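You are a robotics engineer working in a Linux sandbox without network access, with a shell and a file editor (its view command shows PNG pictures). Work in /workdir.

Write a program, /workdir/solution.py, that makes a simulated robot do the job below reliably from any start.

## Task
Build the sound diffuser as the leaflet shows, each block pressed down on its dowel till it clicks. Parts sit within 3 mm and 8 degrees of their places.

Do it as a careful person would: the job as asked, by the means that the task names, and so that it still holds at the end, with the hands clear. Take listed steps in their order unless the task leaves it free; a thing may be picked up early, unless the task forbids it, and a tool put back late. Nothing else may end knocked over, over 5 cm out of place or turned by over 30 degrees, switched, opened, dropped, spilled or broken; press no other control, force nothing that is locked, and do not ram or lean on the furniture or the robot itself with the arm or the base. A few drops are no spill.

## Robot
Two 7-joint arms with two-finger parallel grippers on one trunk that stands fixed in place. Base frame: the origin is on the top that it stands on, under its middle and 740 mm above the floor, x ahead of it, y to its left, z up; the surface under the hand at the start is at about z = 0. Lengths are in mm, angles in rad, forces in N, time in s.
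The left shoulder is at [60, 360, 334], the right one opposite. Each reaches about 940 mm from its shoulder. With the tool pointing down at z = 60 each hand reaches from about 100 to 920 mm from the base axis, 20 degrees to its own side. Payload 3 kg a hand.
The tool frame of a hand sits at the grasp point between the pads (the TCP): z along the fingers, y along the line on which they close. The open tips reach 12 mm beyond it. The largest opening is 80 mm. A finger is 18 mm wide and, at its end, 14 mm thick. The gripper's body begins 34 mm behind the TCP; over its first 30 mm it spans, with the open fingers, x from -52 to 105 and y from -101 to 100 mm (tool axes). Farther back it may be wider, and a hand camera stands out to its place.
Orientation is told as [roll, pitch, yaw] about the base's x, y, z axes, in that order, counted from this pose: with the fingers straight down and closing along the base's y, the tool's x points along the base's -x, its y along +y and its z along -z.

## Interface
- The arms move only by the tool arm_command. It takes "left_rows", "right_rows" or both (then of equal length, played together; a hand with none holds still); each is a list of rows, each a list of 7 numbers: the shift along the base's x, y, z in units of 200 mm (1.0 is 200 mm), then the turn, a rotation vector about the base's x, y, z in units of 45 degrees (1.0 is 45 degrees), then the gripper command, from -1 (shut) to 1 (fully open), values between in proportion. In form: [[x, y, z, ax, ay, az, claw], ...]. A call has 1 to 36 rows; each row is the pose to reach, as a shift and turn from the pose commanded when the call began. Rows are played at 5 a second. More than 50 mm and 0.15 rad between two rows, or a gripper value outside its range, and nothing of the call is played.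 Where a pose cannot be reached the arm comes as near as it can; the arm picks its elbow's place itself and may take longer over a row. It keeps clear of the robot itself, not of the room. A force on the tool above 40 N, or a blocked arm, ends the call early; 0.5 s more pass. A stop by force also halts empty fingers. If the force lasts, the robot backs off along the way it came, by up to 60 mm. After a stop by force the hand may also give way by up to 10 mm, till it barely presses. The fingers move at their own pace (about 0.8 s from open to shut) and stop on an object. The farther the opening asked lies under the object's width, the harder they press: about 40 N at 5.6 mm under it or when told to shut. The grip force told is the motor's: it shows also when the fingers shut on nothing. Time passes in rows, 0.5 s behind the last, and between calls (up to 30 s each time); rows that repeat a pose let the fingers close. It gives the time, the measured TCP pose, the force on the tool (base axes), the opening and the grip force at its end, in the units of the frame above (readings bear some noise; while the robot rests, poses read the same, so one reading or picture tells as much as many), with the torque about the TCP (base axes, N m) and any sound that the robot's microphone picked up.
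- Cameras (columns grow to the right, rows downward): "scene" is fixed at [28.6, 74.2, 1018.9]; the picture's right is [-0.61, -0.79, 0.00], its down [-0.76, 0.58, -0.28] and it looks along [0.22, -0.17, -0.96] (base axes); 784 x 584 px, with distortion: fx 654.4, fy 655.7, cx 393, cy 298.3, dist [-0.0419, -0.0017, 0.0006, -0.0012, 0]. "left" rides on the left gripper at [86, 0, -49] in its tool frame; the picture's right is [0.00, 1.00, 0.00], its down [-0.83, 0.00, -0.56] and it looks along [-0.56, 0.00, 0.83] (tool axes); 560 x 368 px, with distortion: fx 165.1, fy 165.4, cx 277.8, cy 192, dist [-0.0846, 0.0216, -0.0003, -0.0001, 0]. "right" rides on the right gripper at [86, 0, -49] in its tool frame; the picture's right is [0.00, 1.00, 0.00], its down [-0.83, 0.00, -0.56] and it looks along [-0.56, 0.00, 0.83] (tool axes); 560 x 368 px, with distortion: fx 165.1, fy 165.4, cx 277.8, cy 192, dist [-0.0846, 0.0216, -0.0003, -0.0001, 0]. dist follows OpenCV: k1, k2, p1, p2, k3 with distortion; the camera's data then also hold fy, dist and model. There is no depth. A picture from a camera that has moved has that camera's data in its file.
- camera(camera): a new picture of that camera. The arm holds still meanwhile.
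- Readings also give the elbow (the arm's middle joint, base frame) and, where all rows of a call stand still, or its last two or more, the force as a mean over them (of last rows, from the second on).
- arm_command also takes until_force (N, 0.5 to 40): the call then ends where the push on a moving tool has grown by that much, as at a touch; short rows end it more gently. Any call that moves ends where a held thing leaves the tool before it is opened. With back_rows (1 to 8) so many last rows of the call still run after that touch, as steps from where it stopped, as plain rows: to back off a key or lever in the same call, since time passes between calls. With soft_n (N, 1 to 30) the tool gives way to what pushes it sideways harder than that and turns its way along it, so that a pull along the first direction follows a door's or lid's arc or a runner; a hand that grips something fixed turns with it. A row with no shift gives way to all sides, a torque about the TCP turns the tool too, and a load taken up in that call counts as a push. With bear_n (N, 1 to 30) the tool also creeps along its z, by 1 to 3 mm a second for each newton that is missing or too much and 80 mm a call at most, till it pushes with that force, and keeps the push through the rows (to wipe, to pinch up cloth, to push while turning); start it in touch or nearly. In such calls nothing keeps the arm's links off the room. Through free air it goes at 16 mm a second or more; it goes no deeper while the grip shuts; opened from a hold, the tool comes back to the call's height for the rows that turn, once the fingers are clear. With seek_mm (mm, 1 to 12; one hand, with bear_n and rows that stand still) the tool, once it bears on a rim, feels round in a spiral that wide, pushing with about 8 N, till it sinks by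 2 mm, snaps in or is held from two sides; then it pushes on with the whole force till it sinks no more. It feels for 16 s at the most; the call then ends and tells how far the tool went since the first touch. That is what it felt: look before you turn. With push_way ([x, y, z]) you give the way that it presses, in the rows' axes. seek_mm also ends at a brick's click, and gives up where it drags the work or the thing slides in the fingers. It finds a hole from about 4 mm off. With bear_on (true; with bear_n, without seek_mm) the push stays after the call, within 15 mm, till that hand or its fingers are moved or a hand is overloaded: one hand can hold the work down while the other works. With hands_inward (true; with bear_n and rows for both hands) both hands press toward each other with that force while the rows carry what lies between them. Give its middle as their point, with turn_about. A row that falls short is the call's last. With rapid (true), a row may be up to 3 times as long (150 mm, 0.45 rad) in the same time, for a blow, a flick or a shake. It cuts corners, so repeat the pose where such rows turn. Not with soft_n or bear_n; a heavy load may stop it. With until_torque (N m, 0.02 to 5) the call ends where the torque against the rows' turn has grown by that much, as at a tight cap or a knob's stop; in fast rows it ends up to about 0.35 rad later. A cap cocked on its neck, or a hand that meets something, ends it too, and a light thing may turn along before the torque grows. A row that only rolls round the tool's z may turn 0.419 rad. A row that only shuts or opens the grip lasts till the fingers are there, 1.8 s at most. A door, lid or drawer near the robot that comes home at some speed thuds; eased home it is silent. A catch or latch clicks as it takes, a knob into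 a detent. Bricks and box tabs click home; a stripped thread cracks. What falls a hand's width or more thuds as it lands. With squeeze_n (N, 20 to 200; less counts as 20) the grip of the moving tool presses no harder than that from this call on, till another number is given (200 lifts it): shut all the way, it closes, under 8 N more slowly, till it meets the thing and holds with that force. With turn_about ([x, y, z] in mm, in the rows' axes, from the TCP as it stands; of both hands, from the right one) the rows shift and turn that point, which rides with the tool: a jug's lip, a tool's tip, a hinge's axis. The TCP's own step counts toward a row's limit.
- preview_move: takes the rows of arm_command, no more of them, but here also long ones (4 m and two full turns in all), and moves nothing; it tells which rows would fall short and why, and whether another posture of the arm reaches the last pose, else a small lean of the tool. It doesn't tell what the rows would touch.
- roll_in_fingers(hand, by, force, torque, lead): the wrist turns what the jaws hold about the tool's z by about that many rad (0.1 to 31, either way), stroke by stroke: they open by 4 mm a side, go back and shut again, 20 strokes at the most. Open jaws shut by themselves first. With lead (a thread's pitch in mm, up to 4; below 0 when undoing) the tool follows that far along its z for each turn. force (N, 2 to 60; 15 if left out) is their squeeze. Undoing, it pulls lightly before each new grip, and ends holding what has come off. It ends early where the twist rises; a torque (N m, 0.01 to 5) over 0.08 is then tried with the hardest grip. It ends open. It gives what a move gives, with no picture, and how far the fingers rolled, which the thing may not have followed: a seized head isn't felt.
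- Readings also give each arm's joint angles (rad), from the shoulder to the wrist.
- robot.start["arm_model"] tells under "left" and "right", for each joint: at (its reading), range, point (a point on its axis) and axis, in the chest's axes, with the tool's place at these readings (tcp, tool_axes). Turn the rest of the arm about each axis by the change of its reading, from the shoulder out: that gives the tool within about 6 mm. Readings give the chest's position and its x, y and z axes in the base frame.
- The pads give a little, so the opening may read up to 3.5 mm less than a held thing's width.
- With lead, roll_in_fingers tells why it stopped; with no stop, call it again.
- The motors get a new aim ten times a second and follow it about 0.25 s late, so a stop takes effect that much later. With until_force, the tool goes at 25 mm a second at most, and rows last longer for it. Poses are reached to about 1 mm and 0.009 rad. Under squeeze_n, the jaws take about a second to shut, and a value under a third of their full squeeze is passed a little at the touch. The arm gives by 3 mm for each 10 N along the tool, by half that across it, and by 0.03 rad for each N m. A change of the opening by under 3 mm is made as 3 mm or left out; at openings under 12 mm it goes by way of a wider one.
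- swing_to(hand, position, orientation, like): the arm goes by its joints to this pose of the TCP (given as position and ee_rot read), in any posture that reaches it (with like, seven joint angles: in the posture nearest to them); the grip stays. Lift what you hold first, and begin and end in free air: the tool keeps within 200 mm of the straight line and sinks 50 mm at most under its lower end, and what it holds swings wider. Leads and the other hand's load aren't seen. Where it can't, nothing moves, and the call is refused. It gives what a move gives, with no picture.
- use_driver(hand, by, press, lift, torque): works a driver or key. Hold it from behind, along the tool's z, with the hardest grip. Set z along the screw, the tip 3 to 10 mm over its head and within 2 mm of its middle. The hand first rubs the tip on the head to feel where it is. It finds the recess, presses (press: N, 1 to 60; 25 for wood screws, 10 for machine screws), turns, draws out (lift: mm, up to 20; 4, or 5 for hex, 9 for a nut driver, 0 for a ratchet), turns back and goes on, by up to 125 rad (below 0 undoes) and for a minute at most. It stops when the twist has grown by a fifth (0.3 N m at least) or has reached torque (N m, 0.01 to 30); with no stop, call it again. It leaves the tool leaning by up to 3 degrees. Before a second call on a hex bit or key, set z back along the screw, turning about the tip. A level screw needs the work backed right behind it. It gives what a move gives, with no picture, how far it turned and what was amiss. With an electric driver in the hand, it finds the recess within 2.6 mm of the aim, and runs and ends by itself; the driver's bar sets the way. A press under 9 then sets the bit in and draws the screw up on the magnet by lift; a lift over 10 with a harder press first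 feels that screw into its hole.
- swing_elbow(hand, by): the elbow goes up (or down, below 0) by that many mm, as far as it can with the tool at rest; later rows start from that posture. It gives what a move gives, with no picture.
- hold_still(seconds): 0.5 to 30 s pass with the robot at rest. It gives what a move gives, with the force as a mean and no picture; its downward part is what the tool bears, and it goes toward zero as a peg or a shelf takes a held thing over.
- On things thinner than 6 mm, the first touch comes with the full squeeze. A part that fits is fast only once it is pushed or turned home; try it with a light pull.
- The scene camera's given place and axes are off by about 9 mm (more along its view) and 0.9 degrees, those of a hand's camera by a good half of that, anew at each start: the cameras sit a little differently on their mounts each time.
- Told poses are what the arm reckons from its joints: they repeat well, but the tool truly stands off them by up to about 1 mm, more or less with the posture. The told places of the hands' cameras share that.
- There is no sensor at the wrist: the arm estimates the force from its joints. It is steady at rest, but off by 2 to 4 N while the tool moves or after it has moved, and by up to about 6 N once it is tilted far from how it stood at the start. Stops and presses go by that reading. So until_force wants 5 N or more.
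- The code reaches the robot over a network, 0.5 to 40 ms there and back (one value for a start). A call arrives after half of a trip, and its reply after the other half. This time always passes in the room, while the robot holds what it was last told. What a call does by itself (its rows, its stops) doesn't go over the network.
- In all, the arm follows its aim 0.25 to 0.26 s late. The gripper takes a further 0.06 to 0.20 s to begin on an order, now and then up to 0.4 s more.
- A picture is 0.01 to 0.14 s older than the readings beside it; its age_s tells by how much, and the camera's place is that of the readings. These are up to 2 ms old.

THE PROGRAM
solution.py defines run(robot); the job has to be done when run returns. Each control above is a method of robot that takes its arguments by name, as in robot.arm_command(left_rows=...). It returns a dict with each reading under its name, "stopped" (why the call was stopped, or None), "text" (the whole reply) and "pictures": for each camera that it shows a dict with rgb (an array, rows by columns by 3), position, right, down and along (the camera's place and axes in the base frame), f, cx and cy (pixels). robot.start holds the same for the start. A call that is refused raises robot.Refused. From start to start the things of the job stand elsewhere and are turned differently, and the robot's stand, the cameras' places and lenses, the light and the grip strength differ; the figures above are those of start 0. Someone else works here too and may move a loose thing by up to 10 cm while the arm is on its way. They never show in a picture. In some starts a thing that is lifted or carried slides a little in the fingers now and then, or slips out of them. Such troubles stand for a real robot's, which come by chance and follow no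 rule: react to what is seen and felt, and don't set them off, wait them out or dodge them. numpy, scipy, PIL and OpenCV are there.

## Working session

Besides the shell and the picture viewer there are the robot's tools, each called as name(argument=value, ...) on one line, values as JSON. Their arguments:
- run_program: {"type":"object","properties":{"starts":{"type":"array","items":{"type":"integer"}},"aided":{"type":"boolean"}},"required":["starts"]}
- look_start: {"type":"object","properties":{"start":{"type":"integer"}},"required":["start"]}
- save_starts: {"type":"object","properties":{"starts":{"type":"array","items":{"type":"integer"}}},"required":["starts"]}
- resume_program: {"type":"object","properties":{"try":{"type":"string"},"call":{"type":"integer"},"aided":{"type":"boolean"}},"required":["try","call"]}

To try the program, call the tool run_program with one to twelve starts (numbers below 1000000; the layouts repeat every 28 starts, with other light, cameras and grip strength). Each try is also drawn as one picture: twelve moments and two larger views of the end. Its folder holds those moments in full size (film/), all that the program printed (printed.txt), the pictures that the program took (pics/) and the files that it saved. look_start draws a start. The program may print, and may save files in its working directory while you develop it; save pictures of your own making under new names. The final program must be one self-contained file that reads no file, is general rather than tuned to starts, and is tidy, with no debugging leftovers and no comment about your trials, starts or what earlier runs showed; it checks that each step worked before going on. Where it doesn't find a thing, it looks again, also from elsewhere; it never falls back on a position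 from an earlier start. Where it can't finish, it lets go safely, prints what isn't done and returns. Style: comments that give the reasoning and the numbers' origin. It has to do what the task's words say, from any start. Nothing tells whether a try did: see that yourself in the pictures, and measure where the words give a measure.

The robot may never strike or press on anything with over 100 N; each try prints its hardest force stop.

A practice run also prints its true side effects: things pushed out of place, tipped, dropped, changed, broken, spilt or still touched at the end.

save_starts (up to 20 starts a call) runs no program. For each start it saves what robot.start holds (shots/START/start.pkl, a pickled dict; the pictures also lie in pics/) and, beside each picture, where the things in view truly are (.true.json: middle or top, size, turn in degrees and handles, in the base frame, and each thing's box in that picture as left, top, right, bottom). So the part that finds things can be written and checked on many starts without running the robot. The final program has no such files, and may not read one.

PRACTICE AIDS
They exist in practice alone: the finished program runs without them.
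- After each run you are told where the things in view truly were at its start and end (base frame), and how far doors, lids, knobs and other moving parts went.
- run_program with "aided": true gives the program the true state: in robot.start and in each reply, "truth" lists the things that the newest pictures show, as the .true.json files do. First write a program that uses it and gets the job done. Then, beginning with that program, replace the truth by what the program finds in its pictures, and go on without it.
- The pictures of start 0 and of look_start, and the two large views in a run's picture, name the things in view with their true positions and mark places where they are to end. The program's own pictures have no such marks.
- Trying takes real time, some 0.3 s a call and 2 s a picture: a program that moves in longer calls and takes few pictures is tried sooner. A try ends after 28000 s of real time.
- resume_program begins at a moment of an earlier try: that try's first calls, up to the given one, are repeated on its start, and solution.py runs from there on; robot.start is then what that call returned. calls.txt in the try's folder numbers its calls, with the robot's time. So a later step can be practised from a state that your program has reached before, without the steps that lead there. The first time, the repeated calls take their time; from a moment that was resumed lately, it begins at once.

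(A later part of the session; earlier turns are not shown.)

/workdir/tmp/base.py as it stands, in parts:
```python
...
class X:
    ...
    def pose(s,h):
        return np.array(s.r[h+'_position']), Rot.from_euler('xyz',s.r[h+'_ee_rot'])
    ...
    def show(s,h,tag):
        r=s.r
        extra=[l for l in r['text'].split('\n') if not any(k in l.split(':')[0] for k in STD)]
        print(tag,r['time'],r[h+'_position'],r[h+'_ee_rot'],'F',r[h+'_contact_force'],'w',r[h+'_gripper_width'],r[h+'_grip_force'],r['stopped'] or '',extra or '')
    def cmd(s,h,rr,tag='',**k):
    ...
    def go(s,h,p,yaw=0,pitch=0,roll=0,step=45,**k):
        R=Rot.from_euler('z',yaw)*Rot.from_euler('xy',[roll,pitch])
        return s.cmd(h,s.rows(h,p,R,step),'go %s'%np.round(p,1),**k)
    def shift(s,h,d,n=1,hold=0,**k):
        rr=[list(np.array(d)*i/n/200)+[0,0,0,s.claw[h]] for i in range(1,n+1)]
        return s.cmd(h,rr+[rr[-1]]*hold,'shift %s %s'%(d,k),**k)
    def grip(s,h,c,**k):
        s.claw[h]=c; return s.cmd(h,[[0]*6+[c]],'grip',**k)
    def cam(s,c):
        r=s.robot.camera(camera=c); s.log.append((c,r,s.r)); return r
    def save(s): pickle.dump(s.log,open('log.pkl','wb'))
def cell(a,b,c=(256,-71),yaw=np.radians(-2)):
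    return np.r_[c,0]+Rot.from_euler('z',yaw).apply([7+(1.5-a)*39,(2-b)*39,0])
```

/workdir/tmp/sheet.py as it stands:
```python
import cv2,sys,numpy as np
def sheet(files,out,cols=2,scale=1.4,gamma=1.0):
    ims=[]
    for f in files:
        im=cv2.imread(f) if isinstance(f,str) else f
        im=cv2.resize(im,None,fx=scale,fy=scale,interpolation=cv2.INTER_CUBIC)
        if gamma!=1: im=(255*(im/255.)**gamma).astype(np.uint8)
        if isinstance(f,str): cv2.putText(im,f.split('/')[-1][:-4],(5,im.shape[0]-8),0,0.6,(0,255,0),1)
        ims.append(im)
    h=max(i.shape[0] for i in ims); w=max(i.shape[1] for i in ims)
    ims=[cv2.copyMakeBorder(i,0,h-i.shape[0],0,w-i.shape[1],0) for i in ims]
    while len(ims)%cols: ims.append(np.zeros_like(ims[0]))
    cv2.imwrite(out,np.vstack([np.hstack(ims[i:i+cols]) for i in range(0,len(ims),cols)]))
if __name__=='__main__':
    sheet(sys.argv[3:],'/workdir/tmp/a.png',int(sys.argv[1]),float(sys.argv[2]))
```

```bash
cd /workdir; python3 - <<'E'
import pickle
log=pickle.load(open('runs/004_start0/log.pkl','rb'))
for c,r,s in log: print(s['time'],s['right_position'],[t['centre'] for t in r['truth'] if 'pale' in t['name']])
E
python3 tmp/sheet.py 2 1.4 runs/004_start0/pics/0{07,20,22,24}_right.png
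```

```text
8.4 [211.9, 145.5, 159.0] [[137.0, 233.0, 13.0], [210.0, -250.0, 17.0], [212.0, 146.0, 17.0], [210.0, -325.0, 17.0]]
16.1 [212.1, 146.3, 60.1] [[137.0, 233.0, 13.0], [210.0, -250.0, 17.0], [214.0, 182.0, 17.0], [210.0, -325.0, 17.0]]
17.9 [212.0, 147.3, 40.7] [[137.0, 233.0, 13.0], [210.0, -250.0, 17.0], [217.0, 214.0, 16.0], [210.0, -325.0, 17.0]]
19.3 [211.8, 146.8, 40.1] [[137.0, 233.0, 13.0], [210.0, -250.0, 17.0], [217.0, 212.0, 17.0], [210.0, -325.0, 17.0]]
20.2 [212.3, 144.7, 130.3] [[137.0, 233.0, 13.0], [210.0, -250.0, 17.0], [217.0, 212.0, 17.0], [210.0, -325.0, 17.0]]
21.8 [246.4, 7.7, 130.4] [[137.0, 233.0, 13.0], [210.0, -250.0, 17.0], [217.0, 212.0, 17.0], [210.0, -325.0, 17.0]]
23.4 [245.9, 6.8, 65.5] [[137.0, 233.0, 13.0], [210.0, -250.0, 17.0], [217.0, 212.0, 17.0], [210.0, -325.0, 17.0]]
25.8 [246.3, 6.9, 45.0] [[137.0, 233.0, 13.0], [210.0, -250.0, 17.0], [217.0, 212.0, 17.0], [210.0, -325.0, 17.0]]
31.7 [246.3, 7.0, 44.9] [[137.0, 233.0, 13.0], [210.0, -250.0, 17.0], [217.0, 212.0, 17.0], [210.0, -325.0, 17.0]]
35.7 [245.6, 7.5, 127.7] [[137.0, 233.0, 13.0], [210.0, -250.0, 17.0], [217.0, 212.0, 17.0], [210.0, -325.0, 17.0]]
38.2 [285.1, 195.0, 159.9] [[137.0, 233.0, 13.0], [210.0, -250.0, 17.0], [217.0, 212.0, 17.0], [210.0, -325.0, 17.0]]
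43.1 [285.8, 195.3, 100.5] [[137.0, 233.0, 13.0], [210.0, -250.0, 17.0], [217.0, 212.0, 17.0], [210.0, -325.0, 17.0]]
```

View /workdir/tmp/a.png

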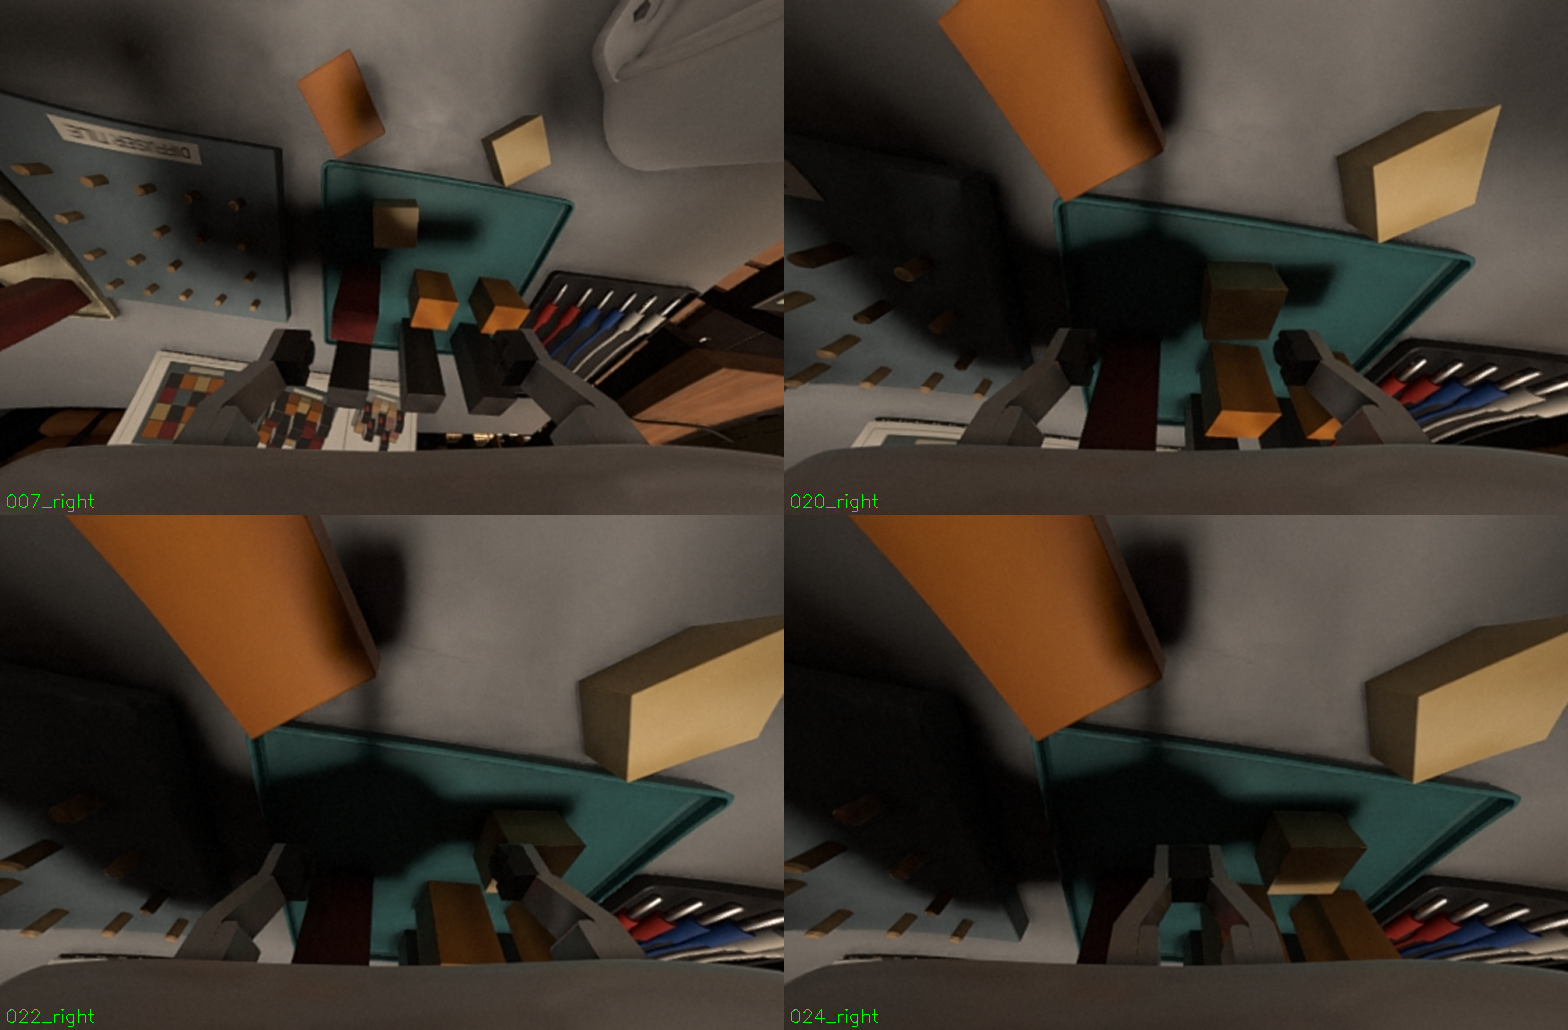

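```bash
cd /workdir; cat >> tmp/base.py <<'E'
def near(truth,name,xy):
    L=[t for t in truth if name in t['name']]
    return min(L,key=lambda t:np.hypot(*(np.array(t['centre'][:2])-xy)))
def wrap(a,p=np.pi/2): return (a+p/2)%p-p/2
def pick(x,h,name,xy,yaw0,depth=6,zs=170):
    x.claw[h]=0.5
    x.go(h,[*xy,zs],yaw0)
    for k in range(5):
        t=near(x.cam(h)['truth'],name,xy)
        top=t['foot_top_z'][1]; y=yaw0+wrap(np.radians(t['yaw'])-yaw0)
        if k and np.hypot(*(np.array(t['centre'][:2])-xy))<1.5: break
        xy=np.array(t['centre'][:2]); x.go(h,[*xy,top+30],y)
    x.go(h,[*xy,top-depth],y,until_force=10)
    x.grip(h,-1); x.cam(h)
    x.go(h,[*xy,zs+top-29],y); print(near(x.cam(h)['truth'],name,xy))
E
sed -i "s/if not any(k in l.split(':')\[0\] for k in STD)\]/if not any(k in l.split(':')[0] for k in STD+('stopped','stops so','left_mean' if h=='right' else 'right_mean'))]/; s/r\['stopped'\] or ''/(r['stopped'] or '')[:110]/" tmp/base.py
cat tmp/base.py > solution.py; cat >> solution.py <<'E'
def put(x,h,name,ab,H,off,yaw=0,mode=0,zs=170):
    y=np.radians(-2)+yaw; c=cell(*ab)+[*off,0]; z0=H-6
    x.go(h,c+[0,0,zs+H-25],y)
    x.go(h,c+[0,0,z0+40],y); print(near(x.cam(h)['truth'],name,c[:2]))
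    x.go(h,c+[0,0,z0+12],y,step=4,until_force=6)
    if mode==0:
        for i in range(5): x.shift(h,[0,0,-2],hold=2)
    elif mode==1:
        x.shift(h,[0,0,0],hold=2,bear_n=25,seek_mm=4)
    elif mode==2:
        x.shift(h,[0,0,0],hold=9,bear_n=25)
    tr=x.cam(h)['truth']; print(near(tr,name,c[:2]),near(tr,'back',c[:2]))
    x.grip(h,0.3); x.go(h,c+[0,0,zs],y); tr=x.cam(h)['truth']; print(near(tr,name,c[:2]),near(tr,'back',c[:2]))
def run(robot):
    x=X(robot); h='right'
    x.go('left',[600,300,350]); x.go('left',[420,500,330])
    x.go(h,[400,-250,300]); x.go(h,[300,-70,250])
    pick(x,h,'pale',(212,146),0,4)
    put(x,h,'pale',(2,0),27,(0,0))
    pick(x,h,'honey',(285,195),np.pi/2,-2+6)
    put(x,h,'honey',(0,0),52,(2,0),0,1)
    pick(x,h,'honey',(285,270),np.pi/2,-2+6)
    put(x,h,'honey',(1,2),52,(0,3.5),0,1)
    pick(x,h,'red',(285,120),np.pi/2,6)
    put(x,h,'red',(1,0),75,(0,0),0,2)
    x.save()
E
```

```text
(no output)
```

run_program(starts=[0], aided=true)

```text
start 0: the program ran to its end; ended at 94 s after 80 calls; force stops 2, the hardest at 40 N; side effects: none; picture: runs/005_start0/film.png
truly, at the start (base frame, mm): diffuser backboard middle [256.0, -71.0, 17.0], turned -92.0 degrees; pale wooden block middle [137.0, 233.0, 13.0], turned 128.0 degrees; pale wooden block middle [210.0, -250.0, 17.0], turned -87.0 degrees; pale wooden block middle [212.0, 146.0, 17.0], turned -82.0 degrees; pale wooden block middle [210.0, -325.0, 17.0], turned -88.0 degrees; honey wooden block middle [210.0, -400.0, 29.0], turned -89.0 degrees; honey wooden block middle [130.0, 98.0, 19.0], turned -147.0 degrees; honey wooden block middle [285.0, -250.0, 29.0], turned -86.0 degrees; honey wooden block middle [285.0, 270.0, 29.0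], turned -92.0 degrees; honey wooden block middle [285.0, 195.0, 29.0], turned -92.0 degrees; red wooden block middle [285.0, -325.0, 42.0], turned -86.0 degrees; red wooden block middle [285.0, 120.0, 42.0], turned -93.0 degrees; red wooden block middle [285.0, -400.0, 42.0], turned -89.0 degrees; red wooden block middle [360.0, -250.0, 42.0], turned -88.0 degrees; dark wooden block middle [360.0, 270.0, 54.0], turned -94.0 degrees; dark wooden block middle [360.0, -325.0, 54.0], turned -87.0 degrees
truly, at the end (base frame, mm): diffuser backboard middle [254.0, -75.0, 17.0], turned -91.0 degrees; pale wooden block middle [137.0, 233.0, 13.0], turned 128.0 degrees; pale wooden block middle [210.0, -250.0, 17.0], turned -87.0 degrees; pale wooden block middle [244.0, 3.0, 34.0], turned -92.0 degrees; pale wooden block middle [210.0, -325.0, 17.0], turned -88.0 degrees; honey wooden block middle [130.0, 98.0, 19.0], turned -147.0 degrees; honey wooden block middle [285.0, -250.0, 29.0], turned -86.0 degrees; honey wooden block middle [285.0, 270.0, 29.0], turned -92.0 degrees; honey wooden block middle [285.0, 195.0, 29.0], turned -92.0 degrees; red wooden block middle [285.0, -325.0, 42.0], turned -86.0 degrees; red wooden block middle [288.0, 92.0, 29.0], turned 174.0 degrees; red wooden block middle [285.0, -400.0, 42.0], turned -89.0 degrees; red wooden block middle [360.0, -250.0, 42.0], turned -88.0 degrees; dark wooden block middle [360.0, 270.0, 54.0], turned -94.0 degrees; dark wooden block middle [360.0, -325.0, 54.0], turned -87.0 degrees; dark wooden block middle [360.0, 195.0, 54.0], turned -90.0 degrees
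1] w 52.4 0.0  
{'name': 'honey wooden block', 'centre': [285.0, -250.0, 29.0], 'size': [38.0, 38.0, 50.0], 'yaw': -86.0, 'tilt': 0, 'foot_top_z': [4.0, 54.0]} {'name': 'diffuser backboard', 'centre': [254.0, -75.0, 17.0], 'size': [220.0, 195.0, 33.0], 'yaw': -91.0, 'tilt': 0, 'foot_top_z': [0.0, 33.0]}
go [285 120 170] 77.7 [285.4, 120.1, 169.2] [-0.005, 0.002, 1.574] F [-1.0, -1.2, 0.9] w 60.5 0.1  
go [285. 120. 109.] 78.6 [284.4, 120.4, 109.4] [0.002, 0.002, 1.522] F [1.5, 1.0, 0.4] w 60.5 0.1  
go [285. 120.  73.] 80.7 [284.9, 119.9, 73.1] [0.002, 0.002, 1.515] F [1.9, 0.7, 1.8] w 60.5 0.0  
grip 82.1 [284.5, 119.4, 73.1] [-0.003, -0.005, 1.515] F [0.8, 0.3, 1.7] w 37.6 40.1  ['right_mean force: [0.87, 0.49, 1.74]']
go [285. 120. 220.] 83.4 [285.6, 119.6, 219.5] [0.002, 0.002, 1.513] F [2.2, 1.0, -0.9] w 37.6 40.0  
{'name': 'red wooden block', 'centre': [285.0, 119.0, 188.0], 'size': [38.0, 38.0, 75.0], 'yaw': -93.0, 'tilt': 1, 'foot_top_z': [150.0, 226.0]}
go [285.2   6.  220. ] 86.4 [285.1, 6.4, 220.6] [0.003, 0.002, -0.024] F [1.0, 0.8, 0.0] w 37.6 39.6  
go [285.2   6.  109. ] 87.7 [285.8, 6.1, 110.0] [0.0, -0.004, -0.045] F [-1.4, 0.0, 0.4] w 37.4 40.0  
{'name': 'red wooden block', 'centre': [285.0, 7.0, 78.0], 'size': [38.0, 38.0, 75.0], 'yaw': 177.0, 'tilt': 0, 'foot_top_z': [40.0, 116.0]}
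go [285.2   6.   81. ] 89.1 [285.1, 6.5, 102.5] [-0.005, -0.002, -0.042] F [-1.0, -2.5, 8.8] w 37.4 39.8 stopped in row 4 (right hand): the force on the tool changed by as much as was asked; the commanded pose now l 
shift [0, 0, 0] {'bear_n': 25} 91.6 [285.3, 7.1, 102.4] [-0.012, 0.004, -0.041] F [-3.7, -2.6, 24.6] w 37.4 40.0  ['right_mean force: [-3.46, -2.58, 23.3]']
{'name': 'red wooden block', 'centre': [285.0, 7.0, 70.0], 'size': [38.0, 38.0, 75.0], 'yaw': 177.0, 'tilt': 1, 'foot_top_z': [33.0, 108.0]} {'name': 'diffuser backboard', 'centre': [254.0, -75.0, 17.0], 'size': [220.0, 195.0, 33.0], 'yaw': -91.0, 'tilt': 0, 'foot_top_z': [0.0, 33.0]}
grip 93.2 [285.3, 7.2, 102.5] [-0.014, 0.003, -0.041] F [0.3, 1.3, 0.8] w 52.6 0.1  ['right_mean force: [0.15, 1.09, 0.95]']
go [285.2   6.  170. ] 94.3 [284.9, 4.3, 162.9] [0.018, -0.005, -0.033] F [1.0, 0.7, 1.1] w 52.4 0.0  
{'name': 'red wooden block', 'centre': [288.0, 92.0, 29.0], 'size': [38.0, 38.0, 75.0], 'yaw': 174.0, 'tilt': 100, 'foot_top_z': [4.0, 55.0]} {'name': 'diffuser backboard', 'centre': [254.0, -75.0, 17.0], 'size': [220.0, 195.0, 33.0], 'yaw': -91.0, 'tilt': 0, 'foot_top_z': [0.0, 33.0]}
```

```bash
cd /workdir; d=$(ls -d runs/* | tail -1); cat $d/printed.txt | sed "s/'name': //g; s/wooden block//g; s/'size': \[[^]]*\], //g" | cut -c1-420 | head -70
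```

```text
go [600 300 350] 1.5 [599.8, 300.5, 350.1] [-0.002, -0.002, 0.0] F [-2.9, -0.1, 0.3] w 80.1 0.1  
go [420 500 330] 4.0 [420.9, 499.4, 330.3] [0.0, 0.0, 0.0] F [-2.0, 0.5, -1.7] w 80.1 0.0  
go [ 400 -250  300] 5.1 [399.7, -249.4, 300.5] [-0.002, -0.004, 0.0] F [0.8, 0.2, 1.0] w 80.1 0.0  
go [300 -70 250] 6.6 [299.9, -70.4, 250.0] [-0.005, 0.0, -0.002] F [0.8, -0.1, 1.3] w 80.1 0.1  
go [212 146 170] 8.4 [212.2, 145.9, 169.0] [-0.004, 0.007, -0.002] F [-0.2, -1.5, 1.6] w 60.1 0.1  
go [212. 146.  59.] 9.5 [211.4, 146.5, 59.1] [0.011, -0.003, 0.145] F [3.0, 1.7, -0.3] w 60.1 0.1  
go [212. 146.  25.] 11.4 [212.5, 145.7, 25.6] [0.0, -0.002, 0.138] F [-1.1, 0.6, 1.0] w 60.1 0.0  
grip 13.1 [212.5, 145.4, 25.2] [0.0, -0.002, 0.138] F [-1.2, 0.7, 0.5] w 37.4 40.0  ['right_mean force: [-1.07, 0.62, 0.34]']
go [212. 146. 170.] 14.4 [212.2, 146.1, 169.7] [0.0, 0.0, 0.138] F [1.7, 0.3, 1.0] w 37.2 39.7  
{'pale ', 'centre': [211.0, 146.0, 161.0], 'yaw': -82.0, 'tilt': 0, 'foot_top_z': [148.0, 173.0]}
go [246.2   7.4 172. ] 15.8 [246.1, 7.7, 173.2] [0.001, -0.004, -0.036] F [-0.6, 0.4, 1.3] w 37.2 40.2  
go [246.2   7.4  61. ] 16.9 [246.7, 7.5, 60.2] [-0.004, 0.003, -0.029] F [0.3, -0.1, 1.5] w 37.2 40.1  
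{'pale ', 'centre': [246.0, 8.0, 52.0], 'yaw': -92.0, 'tilt': 0, 'foot_top_z': [39.0, 64.0]}
go [246.2   7.4  33. ] 18.4 [246.8, 7.7, 52.6] [-0.002, -0.002, -0.03] F [1.0, -0.5, 0.5] w 37.2 40.2 stopped in row 5 (right hand): the force on the tool changed by as much as was asked; the commanded pose now l 
shift [0, 0, -2] {} 19.5 [246.9, 7.6, 52.6] [0.005, 0.0, -0.035] F [3.1, 1.3, 6.8] w 37.2 39.7  ['right_mean force: [3.22, 1.28, 6.69]']
shift [0, 0, -2] {} 20.6 [246.6, 7.3, 48.0] [0.002, 0.002, -0.038] F [1.9, 1.1, 1.8] w 37.2 40.0  ['right_mean force: [2.18, 1.11, 2.54]']
shift [0, 0, -2] {} 21.8 [246.3, 7.1, 45.9] [0.004, 0.004, -0.035] F [1.0, 0.9, 0.6] w 37.2 40.4  ['right_mean force: [1.18, 1.05, 0.84]']
shift [0, 0, -2] {} 22.9 [246.3, 7.1, 44.0] [0.004, 0.004, -0.035] F [-0.6, 1.4, 1.9] w 37.2 40.3  ['right_mean force: [-0.35, 1.68, 1.84]']
shift [0, 0, -2] {} 24.0 [246.4, 7.1, 42.4] [0.004, 0.004, -0.035] F [0.5, 1.1, 3.3] w 37.2 39.2  ['right_mean force: [0.58, 0.88, 3.01]']
{'pale ', 'centre': [246.0, 8.0, 34.0], 'yaw': -92.0, 'tilt': 0, 'foot_top_z': [21.0, 46.0]} {'diffuser backboard', 'centre': [255.0, -71.0, 17.0], 'yaw': -92.0, 'tilt': 0, 'foot_top_z': [0.0, 33.0]}
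grip 25.0 [246.6, 8.7, 43.1] [0.006, 0.002, -0.035] F [0.1, 2.4, 0.5] w 51.7 0.0  ['right_mean force: [0.26, 2.22, 1.24]']
go [246.2   7.4 170. ] 26.1 [245.4, 5.9, 168.5] [-0.004, 0.0, -0.037] F [1.6, 0.2, 0.3] w 52.1 0.0  
{'pale ', 'centre': [245.0, 3.0, 34.0], 'yaw': -92.0, 'tilt': 0, 'foot_top_z': [21.0, 46.0]} {'diffuser backboard', 'centre': [255.0, -76.0, 17.0], 'yaw': -91.0, 'tilt': 0, 'foot_top_z': [0.0, 33.0]}
go [285 195 170] 29.1 [285.1, 194.8, 170.3] [0.0, 0.005, 1.576] F [-1.2, -1.8, 0.9] w 60.3 0.1  
go [285. 195.  84.] 30.0 [284.4, 195.3, 84.3] [-0.003, 0.002, 1.53] F [0.8, 0.5, 1.0] w 60.3 0.0  
go [285. 195.  50.] 31.7 [285.5, 195.5, 69.3] [-0.002, -0.007, 1.534] F [1.2, -0.1, 2.0] w 60.3 0.2 stopped in row 1 (right hand): the force on the tool changed by as much as was asked; the commanded pose now l 
grip 33.0 [285.7, 195.4, 69.2] [-0.003, -0.007, 1.534] F [1.3, -0.3, 2.2] w 0.0 27.8  ['right_mean force: [1.25, -0.33, 2.21]']
go [285. 195. 195.] 34.3 [284.4, 194.5, 195.4] [0.002, 0.0, 1.532] F [-0.3, 1.6, -0.2] w 0.0 28.3  
{'honey ', 'centre': [285.0, 195.0, 29.0], 'yaw': -92.0, 'tilt': 0, 'foot_top_z': [4.0, 54.0]}
go [326.2   4.7 197. ] 37.3 [326.8, 4.8, 196.9] [0.004, 0.0, -0.035] F [-0.3, -0.5, 1.2] w 0.0 27.5  
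go [326.2   4.7  86. ] 38.4 [325.8, 4.3, 85.8] [-0.004, 0.001, -0.03] F [0.2, 0.2, 2.0] w 0.0 27.9  
{'honey ', 'centre': [285.0, 195.0, 29.0], 'yaw': -92.0, 'tilt': 0, 'foot_top_z': [4.0, 54.0]}
go [326.2   4.7  58. ] 40.5 [326.5, 5.1, 63.6] [0.005, 0.002, -0.03] F [1.0, 0.4, 0.0] w 0.0 28.1 stopped in row 7 (right hand): the force on the tool changed by as much as was asked; the commanded pose now l 
shift [0, 0, 0] {'bear_n': 25, 'seek_mm': 4} 46.3 [323.3, 4.6, 44.8] [0.0, 0.0, -0.038] F [0.5, 1.0, 2.5] w 0.0 0.2 stopped in row 3 (right hand): the force on the tool passed its limit at 40 N (the readings are from after the ['right_mean force: [0.64, -0.54, 6.71]', 'the right tool went since the first touch: [-2.8, -0.6, 0.0]']
{'honey ', 'centre': [285.0, 195.0, 29.0], 'yaw': -92.0, 'tilt': 0, 'foot_top_z': [4.0, 54.0]} {'diffuser backboard', 'centre': [255.0, -76.0, 16.0], 'yaw': -91.0, 'tilt': 0, 'foot_top_z': [0.0, 33.0]}
grip 47.6 [323.5, 3.9, 44.9] [-0.002, 0.0, -0.038] F [1.5, 0.2, -0.1] w 52.4 0.1  ['right_mean force: [0.72, 0.7, 0.32]']
go [326.2   4.7 170. ] 48.9 [325.8, 4.6, 169.9] [0.0, 0.0, -0.038] F [0.7, 0.9, -0.8] w 52.4 0.0  
{'honey ', 'centre': [285.0, 195.0, 29.0], 'yaw': -92.0, 'tilt': 0, 'foot_top_z': [4.0, 54.0]} {'diffuser backboard', 'centre': [255.0, -76.0, 17.0], 'yaw': -91.0, 'tilt': 0, 'foot_top_z': [0.0, 33.0]}
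go [285 270 170] 51.8 [286.0, 270.0, 169.3] [0.0, 0.003, 1.572] F [-1.0, 0.9, 1.7] w 60.5 0.0  
go [285. 270.  84.] 52.9 [284.3, 270.0, 84.7] [0.002, -0.007, 1.534] F [0.7, -0.4, 0.2] w 60.5 0.0  
go [285. 270.  50.] 54.5 [285.0, 270.4, 69.5] [0.0, -0.002, 1.534] F [-0.8, -1.9, 1.9] w 60.5 0.0 stopped in row 1 (right hand): the force on the tool changed by as much as was asked; the commanded pose now l 
grip 56.2 [284.5, 269.6, 69.6] [-0.002, -0.002, 1.534] F [2.3, -0.6, 1.3] w 0.0 31.0  ['right_mean force: [1.49, -0.67, 1.86]']
go [285. 270. 195.] 57.4 [284.9, 270.3, 195.2] [0.002, 0.0, 1.534] F [-0.2, 0.3, -0.2] w 0.0 30.7  
{'honey ', 'centre': [285.0, 270.0, 29.0], 'yaw': -92.0, 'tilt': 0, 'foot_top_z': [4.0, 54.0]}
go [282.5 -68.4 197. ] 60.4 [282.0, -68.1, 196.6] [0.005, 0.0, -0.033] F [0.1, 0.1, 0.9] w 0.0 30.8  
go [282.5 -68.4  86. ] 61.8 [282.6, -68.3, 85.7] [-0.005, 0.0, -0.032] F [1.5, 2.0, 1.2] w 0.0 31.5  
{'honey ', 'centre': [285.0, -250.0, 29.0], 'yaw': -86.0, 'tilt': 0, 'foot_top_z': [4.0, 54.0]}
go [282.5 -68.4  58. ] 63.7 [282.7, -68.7, 58.4] [-0.003, 0.002, -0.032] F [2.0, 1.4, 0.5] w 0.0 31.1  
shift [0, 0, 0] {'bear_n': 25, 'seek_mm': 4} 71.6 [281.4, -65.7, 45.0] [-0.003, 0.002, -0.039] F [0.4, -0.7, 1.8] w 2.9 0.0 stopped in row 3 (right hand): the force on the tool passed its limit at 40 N (the readings are from after the ['right_mean force: [1.34, -1.31, 8.04]', 'the right tool went since the first touch: [-1.9, 3.4, 0.1]']
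{'honey ', 'centre': [285.0, -250.0, 29.0], 'yaw': -86.0, 'tilt': 0, 'foot_top_z': [4.0, 54.0]} {'diffuser backboard', 'centre': [254.0, -75.0, 16.0], 'yaw': -91.0, 'tilt': 0, 'foot_top_z': [0.0, 33.0]}
grip 73.0 [281.2, -65.7, 45.1] [-0.005, 0.004, -0.04] F [-0.6, 1.5, 1.6] w 52.4 0.0  ['right_mean force: [-0.06, 1.03, 1.77]']
go [282.5 -68.4 170. ] 74.7 [282.8, -68.5, 169.9] [0.007, -0.003, -0.035] F [1.8, 0.4, 0.1] w 52.4 0.0  
{'honey ', 'centre': [285.0, -250.0, 29.0], 'yaw': -86.0, 'tilt': 0, 'foot_top_z': [4.0, 54.0]} {'diffuser backboard', 'centre': [254.0, -75.0, 17.0], 'yaw': -91.0, 'tilt': 0, 'foot_top_z': [0.0, 33.0]}
go [285 120 170] 77.7 [285.4, 120.1, 169.2] [-0.005, 0.002, 1.574] F [-1.0, -1.2, 0.9] w 60.5 0.1  
go [285. 120. 109.] 78.6 [284.4, 120.4, 109.4] [0.002, 0.002, 1.522] F [1.5, 1.0, 0.4] w 60.5 0.1  
go [285. 120.  73.] 80.7 [284.9, 119.9, 73.1] [0.002, 0.002, 1.515] F [1.9, 0.7, 1.8] w 60.5 0.0  
grip 82.1 [284.5, 119.4, 73.1] [-0.003, -0.005, 1.515] F [0.8, 0.3, 1.7] w 37.6 40.1  ['right_mean force: [0.87, 0.49, 1.74]']
go [285. 120. 220.] 83.4 [285.6, 119.6, 219.5] [0.002, 0.002, 1.513] F [2.2, 1.0, -0.9] w 37.6 40.0  
{'red ', 'centre': [285.0, 119.0, 188.0], 'yaw': -93.0, 'tilt': 1, 'foot_top_z': [150.0, 226.0]}
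go [285.2   6.  220. ] 86.4 [285.1, 6.4, 220.6] [0.003, 0.002, -0.024] F [1.0, 0.8, 0.0] w 37.6 39.6  
go [285.2   6.  109. ] 87.7 [285.8, 6.1, 110.0] [0.0, -0.004, -0.045] F [-1.4, 0.0, 0.4] w 37.4 40.0  
{'red ', 'centre': [285.0, 7.0, 78.0], 'yaw': 177.0, 'tilt': 0, 'foot_top_z': [40.0, 116.0]}
go [285.2   6.   81. ] 89.1 [285.1, 6.5, 102.5] [-0.005, -0.002, -0.042] F [-1.0, -2.5, 8.8] w 37.4 39.8 stopped in row 4 (right hand): the force on the tool changed by as much as was asked; the commanded pose now l 
shift [0, 0, 0] {'bear_n': 25} 91.6 [285.3, 7.1, 102.4] [-0.012, 0.004, -0.041] F [-3.7, -2.6, 24.6] w 37.4 40.0  ['right_mean force: [-3.46, -2.58, 23.3]']
{'red ', 'centre': [285.0, 7.0, 70.0], 'yaw': 177.0, 'tilt': 1, 'foot_top_z': [33.0, 108.0]} {'diffuser backboard', 'centre': [254.0, -75.0, 17.0], 'yaw': -91.0, 'tilt': 0, 'foot_top_z': [0.0, 33.0]}
grip 93.2 [285.3, 7.2, 102.5] [-0.014, 0.003, -0.041] F [0.3, 1.3, 0.8] w 52.6 0.1  ['right_mean force: [0.15, 1.09, 0.95]']
go [285.2   6.  170. ] 94.3 [284.9, 4.3, 162.9] [0.018, -0.005, -0.033] F [1.0, 0.7, 1.1] w 52.4 0.0  
{'red ', 'centre': [288.0, 92.0, 29.0], 'yaw': 174.0, 'tilt': 100, 'foot_top_z': [4.0, 55.0]} {'diffuser backboard', 'centre': [254.0, -75.0, 17.0], 'yaw': -91.0, 'tilt': 0, 'foot_top_z': [0.0, 33.0]}
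```

```bash
cd /workdir; cat tmp/base.py > solution.py; cat >> solution.py <<'E'
def prev(x,h,poses):
    p0,R0=x.pose(h); rr=[]
    for p,R in poses:
        rr.append(list((np.array(p)-p0)/200)+list((R*R0.inv()).as_rotvec()/(np.pi/4))+[0.5])
    return x.robot.preview_move(**{h+'_rows':rr})['text']
def ori(yaw,pitch): return Rot.from_euler('z',yaw,degrees=True)*Rot.from_euler('y',pitch,degrees=True)
def run(robot):
    x=X(robot); h='left'
    x.go('right',[470,-300,380]); x.go('right',[350,-650,380],-0.7); x.go('right',[60,-780,380],-1.57)
    x.go('left',[650,160,400]);x.go('left',[300,-50,300]); x.cam('scene');x.cam('left')
    x.go('left',[280,-200,200],-1.0); x.cam('left')
    t=time.time(); n=0
    for p in ([210,-325,26],[210,-250,26],[210,-400,50]):
        for yaw in (0,-15,-30,-45,-60,-90,-135,-180+1,15,30):
            out=[]
            for pitch in (-30,-15,0,15,30):
                R=ori(yaw,pitch); n+=1
                s=prev(x,h,[([280,-200,200],R),(np.array(p)+[0,0,60],R),(p,R)])
                out.append('ok' if s.startswith('every') else 'X')
                if pitch==0: s0=s
            print(p,yaw,out,s0[:330])
    print(n,time.time()-t)
    x.go('left',[330,100,300],-1.57); x.go('left',[330,60,300],-1.57,-0.6)
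    x.go('right',[350,-650,380],-0.7);x.go('right',[330,-200,300],0); x.cam('left')
    x.go('right',[330,-150,300],1.57); x.cam('left')
    x.go('right',[330,-150,350],0); x.cam('left')
    x.save()
E
```

```text
(no output)
```

run_program(starts=[1])

```text
start 1: the program ran to its end; ended at 29 s after 168 calls; force stops 0; side effects: none; picture: runs/006_start1/film.png
truly, at the start (base frame, mm): diffuser backboard middle [274.0, -73.0, 17.0], turned -87.0 degrees; pale wooden block middle [210.0, -250.0, 17.0], turned -87.0 degrees; pale wooden block middle [210.0, -325.0, 17.0], turned -88.0 degrees; honey wooden block middle [210.0, -400.0, 29.0], turned -89.0 degrees; honey wooden block middle [285.0, -250.0, 29.0], turned -86.0 degrees; honey wooden block middle [285.0, 270.0, 29.0], turned -92.0 degrees; honey wooden block middle [285.0, 195.0, 29.0], turned -92.0 degrees; red wooden block middle [285.0, -325.0, 42.0], turned -86.0 degrees; red wooden block middle [285.0, 120.0, 42.0], turned -93.0 degrees; red wooden block middle [285.0, -400.0, 42.0], turned -89.0 degrees; red wooden block middle [360.0, -250.0, 42.0], turned -88.0 degrees; dark wooden block middle [360.0, 270.0, 54.0], turned -94.0 degrees; dark wooden block middle [360.0, -325.0, 54.0], turned -87.0 degrees; dark wooden block middle [360.0, 195.0, 54.0], turned -90.0 degrees; dark wooden block middle [360.0, 120.0, 54.0], turned -93.0 degrees; dark wooden block middle [360.0, -400.0, 54.0], turned -86.0 degrees
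truly, at the end (base frame, mm): diffuser backboard middle [274.0, -73.0, 17.0], turned -87.0 degrees; pale wooden block middle [118.0, 175.0, 13.0], turned 30.0 degrees; pale wooden block middle [210.0, -250.0, 17.0], turned -87.0 degrees; pale wooden block middle [197.0, 132.0, 17.0], turned 164.0 degrees; pale wooden block middle [210.0, -325.0, 17.0], turned -88.0 degrees; honey wooden block middle [210.0, -400.0, 29.0], turned -89.0 degrees; honey wooden block middle [285.0, -250.0, 29.0], turned -86.0 degrees; honey wooden block middle [285.0, 270.0, 29.0], turned -92.0 degrees; honey wooden block middle [285.0, 195.0, 29.0], turned -92.0 degrees; red wooden block middle [285.0, -325.0, 42.0], turned -86.0 degrees; red wooden block middle [285.0, 120.0, 42.0], turned -93.0 degrees; red wooden block middle [285.0, -400.0, 42.0], turned -89.0 degrees; red wooden block middle [360.0, -250.0, 42.0], turned -88.0 degrees; dark wooden block middle [360.0, 270.0, 54.0], turned -94.0 degrees; dark wooden block middle [360.0, -325.0, 54.0], turned -87.0 degrees; dark wooden block middle [360.0, 195.0, 54.0], turned -90.0 degrees
0 rad; no clear posture reaches the last pose from here)
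[210, -400, 50] -30 ['X', 'X', 'X', 'X', 'X'] left hand would fall short: row 2, 3 (row 2: the arm would meet the other arm; short by 104.0 mm and 0.0 rad; no clear posture reaches the last pose from here)
[210, -400, 50] -45 ['X', 'X', 'X', 'X', 'X'] left hand would fall short: row 2, 3 (row 2: the arm would meet the other arm; short by 104.0 mm and 0.0 rad; no clear posture reaches the last pose from here)
[210, -400, 50] -60 ['X', 'X', 'X', 'X', 'X'] left hand would fall short: row 2, 3 (row 2: the arm would meet the other arm; short by 104.0 mm and 0.0 rad; no clear posture reaches the last pose from here; it does with the tool turned by [-0.262, 0.454, 0.0] rad about the base axes)
[210, -400, 50] -90 ['X', 'X', 'X', 'X', 'X'] left hand would fall short: row 2, 3 (row 2: the arm would meet the other arm; short by 104.0 mm and 0.0 rad; no clear posture reaches the last pose from here)
[210, -400, 50] -135 ['X', 'X', 'X', 'X', 'X'] left hand would fall short: row 2, 3 (row 2: the arm would meet the other arm; short by 104.0 mm and 0.0 rad; no clear posture reaches the last pose from here)
[210, -400, 50] -179 ['ok', 'X', 'X', 'X', 'X'] left hand would fall short: row 2, 3 (row 2: the arm would meet the other arm; short by 104.0 mm and 0.0 rad; no clear posture reaches the last pose from here; it does with the tool turned by [-0.384, 0.367, 0.0] rad about the base axes)
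[210, -400, 50] 15 ['X', 'X', 'X', 'X', 'ok'] left hand would fall short: row 2, 3 (row 2: the arm would meet the other arm; short by 127.0 mm and 0.0 rad; no clear posture reaches the last pose from here)
[210, -400, 50] 30 ['X', 'X', 'X', 'X', 'X'] left hand would fall short: row 2, 3 (row 2: the arm would meet the other arm; short by 160.0 mm and 0.0 rad; no clear posture reaches the last pose from here)
150 63.098140239715576
go [330 100 300] 15.2 [329.7, 100.4, 300.7] [-0.004, -0.011, -1.567] F [-0.2, -1.5, 0.9] w 79.9 0.1  
go [330  60 300] 16.7 [329.6, 60.2, 299.2] [-0.007, -0.599, -1.569] F [1.2, 1.2, 2.4] w 79.9 0.0  
go [ 350 -650  380] 19.5 [348.7, -651.5, 380.1] [0.0, 0.002, -0.698] F [0.4, 1.6, -0.8] w 79.9 0.0  
go [ 330 -200  300] 23.0 [331.9, -198.8, 300.9] [-0.004, -0.003, 0.002] F [-1.2, 0.3, 1.7] w 79.9 0.1  
go [ 330 -150  300] 25.9 [330.2, -149.9, 299.7] [0.002, 0.002, 1.569] F [1.4, -0.8, -0.6] w 79.9 0.1  
go [ 330 -150  350] 28.9 [329.8, -149.9, 350.0] [0.005, -0.002, -0.005] F [1.0, -1.0, -0.3] w 79.9 0.0
```

```bash
cd /workdir; d=$(ls -d runs/* | tail -1); cat $d/printed.txt | sed 's/left hand would fall short: //; s/the arm would meet/meets/g; s/no clear posture reaches the last pose from here/NOPOST/; s/ rad about the base axes//' | cut -c1-270; python3 tmp/sheet.py 2 1.4 $(ls $d/pics/*_left.png | tail -4)
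```

```text
go [ 470 -300  380] 1.3 [469.7, -300.2, 379.8] [-0.002, -0.005, 0.002] F [0.8, -0.6, -1.1] w 79.9 0.0  
go [ 350 -650  380] 3.8 [350.0, -650.5, 380.0] [0.006, 0.009, -0.699] F [0.7, 2.2, -1.3] w 79.9 0.1  
go [  60 -780  380] 6.0 [59.9, -779.1, 380.1] [-0.002, -0.002, -1.576] F [0.1, 0.6, 0.0] w 79.9 0.0  
go [650 160 400] 7.3 [649.3, 160.4, 399.6] [-0.001, 0.0, 0.0] F [0.1, -1.8, -0.1] w 79.9 0.0  
go [300 -50 300] 9.8 [300.6, -50.2, 299.9] [0.002, -0.002, 0.002] F [-1.2, 0.3, 2.2] w 79.9 0.1  
go [ 280 -200  200] 12.0 [280.3, -200.7, 200.1] [0.004, 0.009, -1.005] F [1.3, 0.0, 2.5] w 79.9 0.1  
[210, -325, 26] 0 ['X', 'X', 'X', 'X', 'X'] row 2, 3 (row 2: meets the other arm; short by 56.0 mm and 0.0 rad; NOPOST)
[210, -325, 26] -15 ['X', 'X', 'X', 'X', 'X'] row 2, 3 (row 2: meets the other arm; short by 54.0 mm and 0.0 rad; NOPOST; it does with the tool turned by [-0.262, 0.454, 0.0])
[210, -325, 26] -30 ['X', 'X', 'X', 'X', 'ok'] row 2, 3 (row 2: meets the other arm; short by 57.0 mm and 0.0 rad; NOPOST; it does with the tool turned by [-0.07, 0.244, 0.0])
[210, -325, 26] -45 ['X', 'X', 'X', 'X', 'X'] row 2, 3 (row 2: meets the other arm; short by 57.0 mm and 0.0 rad; NOPOST; it does with the tool turned by [0.0, 0.524, 0.0])
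[210, -325, 26] -60 ['X', 'X', 'X', 'X', 'X'] row 2, 3 (row 2: meets the other arm; short by 56.0 mm and 0.0 rad; NOPOST)
[210, -325, 26] -90 ['X', 'X', 'X', 'X', 'X'] row 2, 3 (row 2: meets the robot's body; short by 57.0 mm and 0.0 rad; NOPOST)
[210, -325, 26] -135 ['ok', 'ok', 'X', 'X', 'X'] row 2, 3 (row 2: meets the other arm; short by 46.0 mm and 0.0 rad; NOPOST; it does with the tool turned by [-0.262, 0.0, 0.0])
[210, -325, 26] -179 ['ok', 'ok', 'X', 'X', 'X'] row 2, 3 (row 2: meets the other arm; short by 46.0 mm and 0.0 rad; NOPOST; it does with the tool turned by [-0.192, 0.175, 0.0])
[210, -325, 26] 15 ['X', 'X', 'X', 'X', 'X'] row 2, 3 (row 2: meets the other arm; short by 57.0 mm and 0.0 rad; NOPOST)
[210, -325, 26] 30 ['X', 'X', 'X', 'X', 'X'] row 2, 3 (row 2: meets the other arm; short by 90.0 mm and 0.0 rad; NOPOST)
[210, -250, 26] 0 ['X', 'X', 'X', 'ok', 'ok'] row 2 (row 2: meets the other arm; short by 7.0 mm and 0.0 rad; another posture of the arm reaches the last pose)
[210, -250, 26] -15 ['X', 'X', 'X', 'ok', 'ok'] row 2 (row 2: meets the other arm; short by 6.0 mm and 0.0 rad; another posture of the arm reaches the last pose)
[210, -250, 26] -30 ['X', 'X', 'X', 'X', 'ok'] row 2, 3 (row 2: meets the robot's body; short by 21.0 mm and 0.0 rad; NOPOST; it does with the tool turned by [-0.227, 0.122, 0.0])
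[210, -250, 26] -45 ['X', 'X', 'X', 'X', 'X'] row 2, 3 (row 2: meets the robot's body; short by 28.0 mm and 0.0 rad; NOPOST; it does with the tool turned by [-0.367, 0.367, 0.0])
[210, -250, 26] -60 ['X', 'X', 'X', 'X', 'X'] row 2, 3 (row 2: meets the robot's body; short by 30.0 mm and 0.0 rad; NOPOST; it does with the tool turned by [-0.262, 0.454, 0.0])
[210, -250, 26] -90 ['ok', 'ok', 'ok', 'X', 'X'] every row is in reach
[210, -250, 26] -135 ['ok', 'ok', 'ok', 'X', 'X'] every row is in reach
[210, -250, 26] -179 ['ok', 'ok', 'ok', 'X', 'X'] every row is in reach
[210, -250, 26] 15 ['X', 'X', 'X', 'X', 'ok'] row 2, 3 (row 2: meets the robot's body; short by 18.0 mm and 0.0 rad; NOPOST; it does with the tool turned by [-0.227, 0.122, 0.0])
[210, -250, 26] 30 ['X', 'X', 'X', 'X', 'ok'] row 2, 3 (row 2: meets the robot's body; short by 22.0 mm and 0.0 rad; NOPOST; it does with the tool turned by [-0.506, 0.14, 0.0])
[210, -400, 50] 0 ['X', 'X', 'X', 'X', 'X'] row 2, 3 (row 2: meets the other arm; short by 104.0 mm and 0.0 rad; NOPOST)
[210, -400, 50] -15 ['X', 'X', 'X', 'X', 'X'] row 2, 3 (row 2: meets the other arm; short by 104.0 mm and 0.0 rad; NOPOST)
[210, -400, 50] -30 ['X', 'X', 'X', 'X', 'X'] row 2, 3 (row 2: meets the other arm; short by 104.0 mm and 0.0 rad; NOPOST)
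[210, -400, 50] -45 ['X', 'X', 'X', 'X', 'X'] row 2, 3 (row 2: meets the other arm; short by 104.0 mm and 0.0 rad; NOPOST)
[210, -400, 50] -60 ['X', 'X', 'X', 'X', 'X'] row 2, 3 (row 2: meets the other arm; short by 104.0 mm and 0.0 rad; NOPOST; it does with the tool turned by [-0.262, 0.454, 0.0])
[210, -400, 50] -90 ['X', 'X', 'X', 'X', 'X'] row 2, 3 (row 2: meets the other arm; short by 104.0 mm and 0.0 rad; NOPOST)
[210, -400, 50] -135 ['X', 'X', 'X', 'X', 'X'] row 2, 3 (row 2: meets the other arm; short by 104.0 mm and 0.0 rad; NOPOST)
[210, -400, 50] -179 ['ok', 'X', 'X', 'X', 'X'] row 2, 3 (row 2: meets the other arm; short by 104.0 mm and 0.0 rad; NOPOST; it does with the tool turned by [-0.384, 0.367, 0.0])
[210, -400, 50] 15 ['X', 'X', 'X', 'X', 'ok'] row 2, 3 (row 2: meets the other arm; short by 127.0 mm and 0.0 rad; NOPOST)
[210, -400, 50] 30 ['X', 'X', 'X', 'X', 'X'] row 2, 3 (row 2: meets the other arm; short by 160.0 mm and 0.0 rad; NOPOST)
150 63.098140239715576
go [330 100 300] 15.2 [329.7, 100.4, 300.7] [-0.004, -0.011, -1.567] F [-0.2, -1.5, 0.9] w 79.9 0.1  
go [330  60 300] 16.7 [329.6, 60.2, 299.2] [-0.007, -0.599, -1.569] F [1.2, 1.2, 2.4] w 79.9 0.0  
go [ 350 -650  380] 19.5 [348.7, -651.5, 380.1] [0.0, 0.002, -0.698] F [0.4, 1.6, -0.8] w 79.9 0.0  
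go [ 330 -200  300] 23.0 [331.9, -198.8, 300.9] [-0.004, -0.003, 0.002] F [-1.2, 0.3, 1.7] w 79.9 0.1  
go [ 330 -150  300] 25.9 [330.2, -149.9, 299.7] [0.002, 0.002, 1.569] F [1.4, -0.8, -0.6] w 79.9 0.1  
go [ 330 -150  350] 28.9 [329.8, -149.9, 350.0] [0.005, -0.002, -0.005] F [1.0, -1.0, -0.3] w 79.9 0.0  
```

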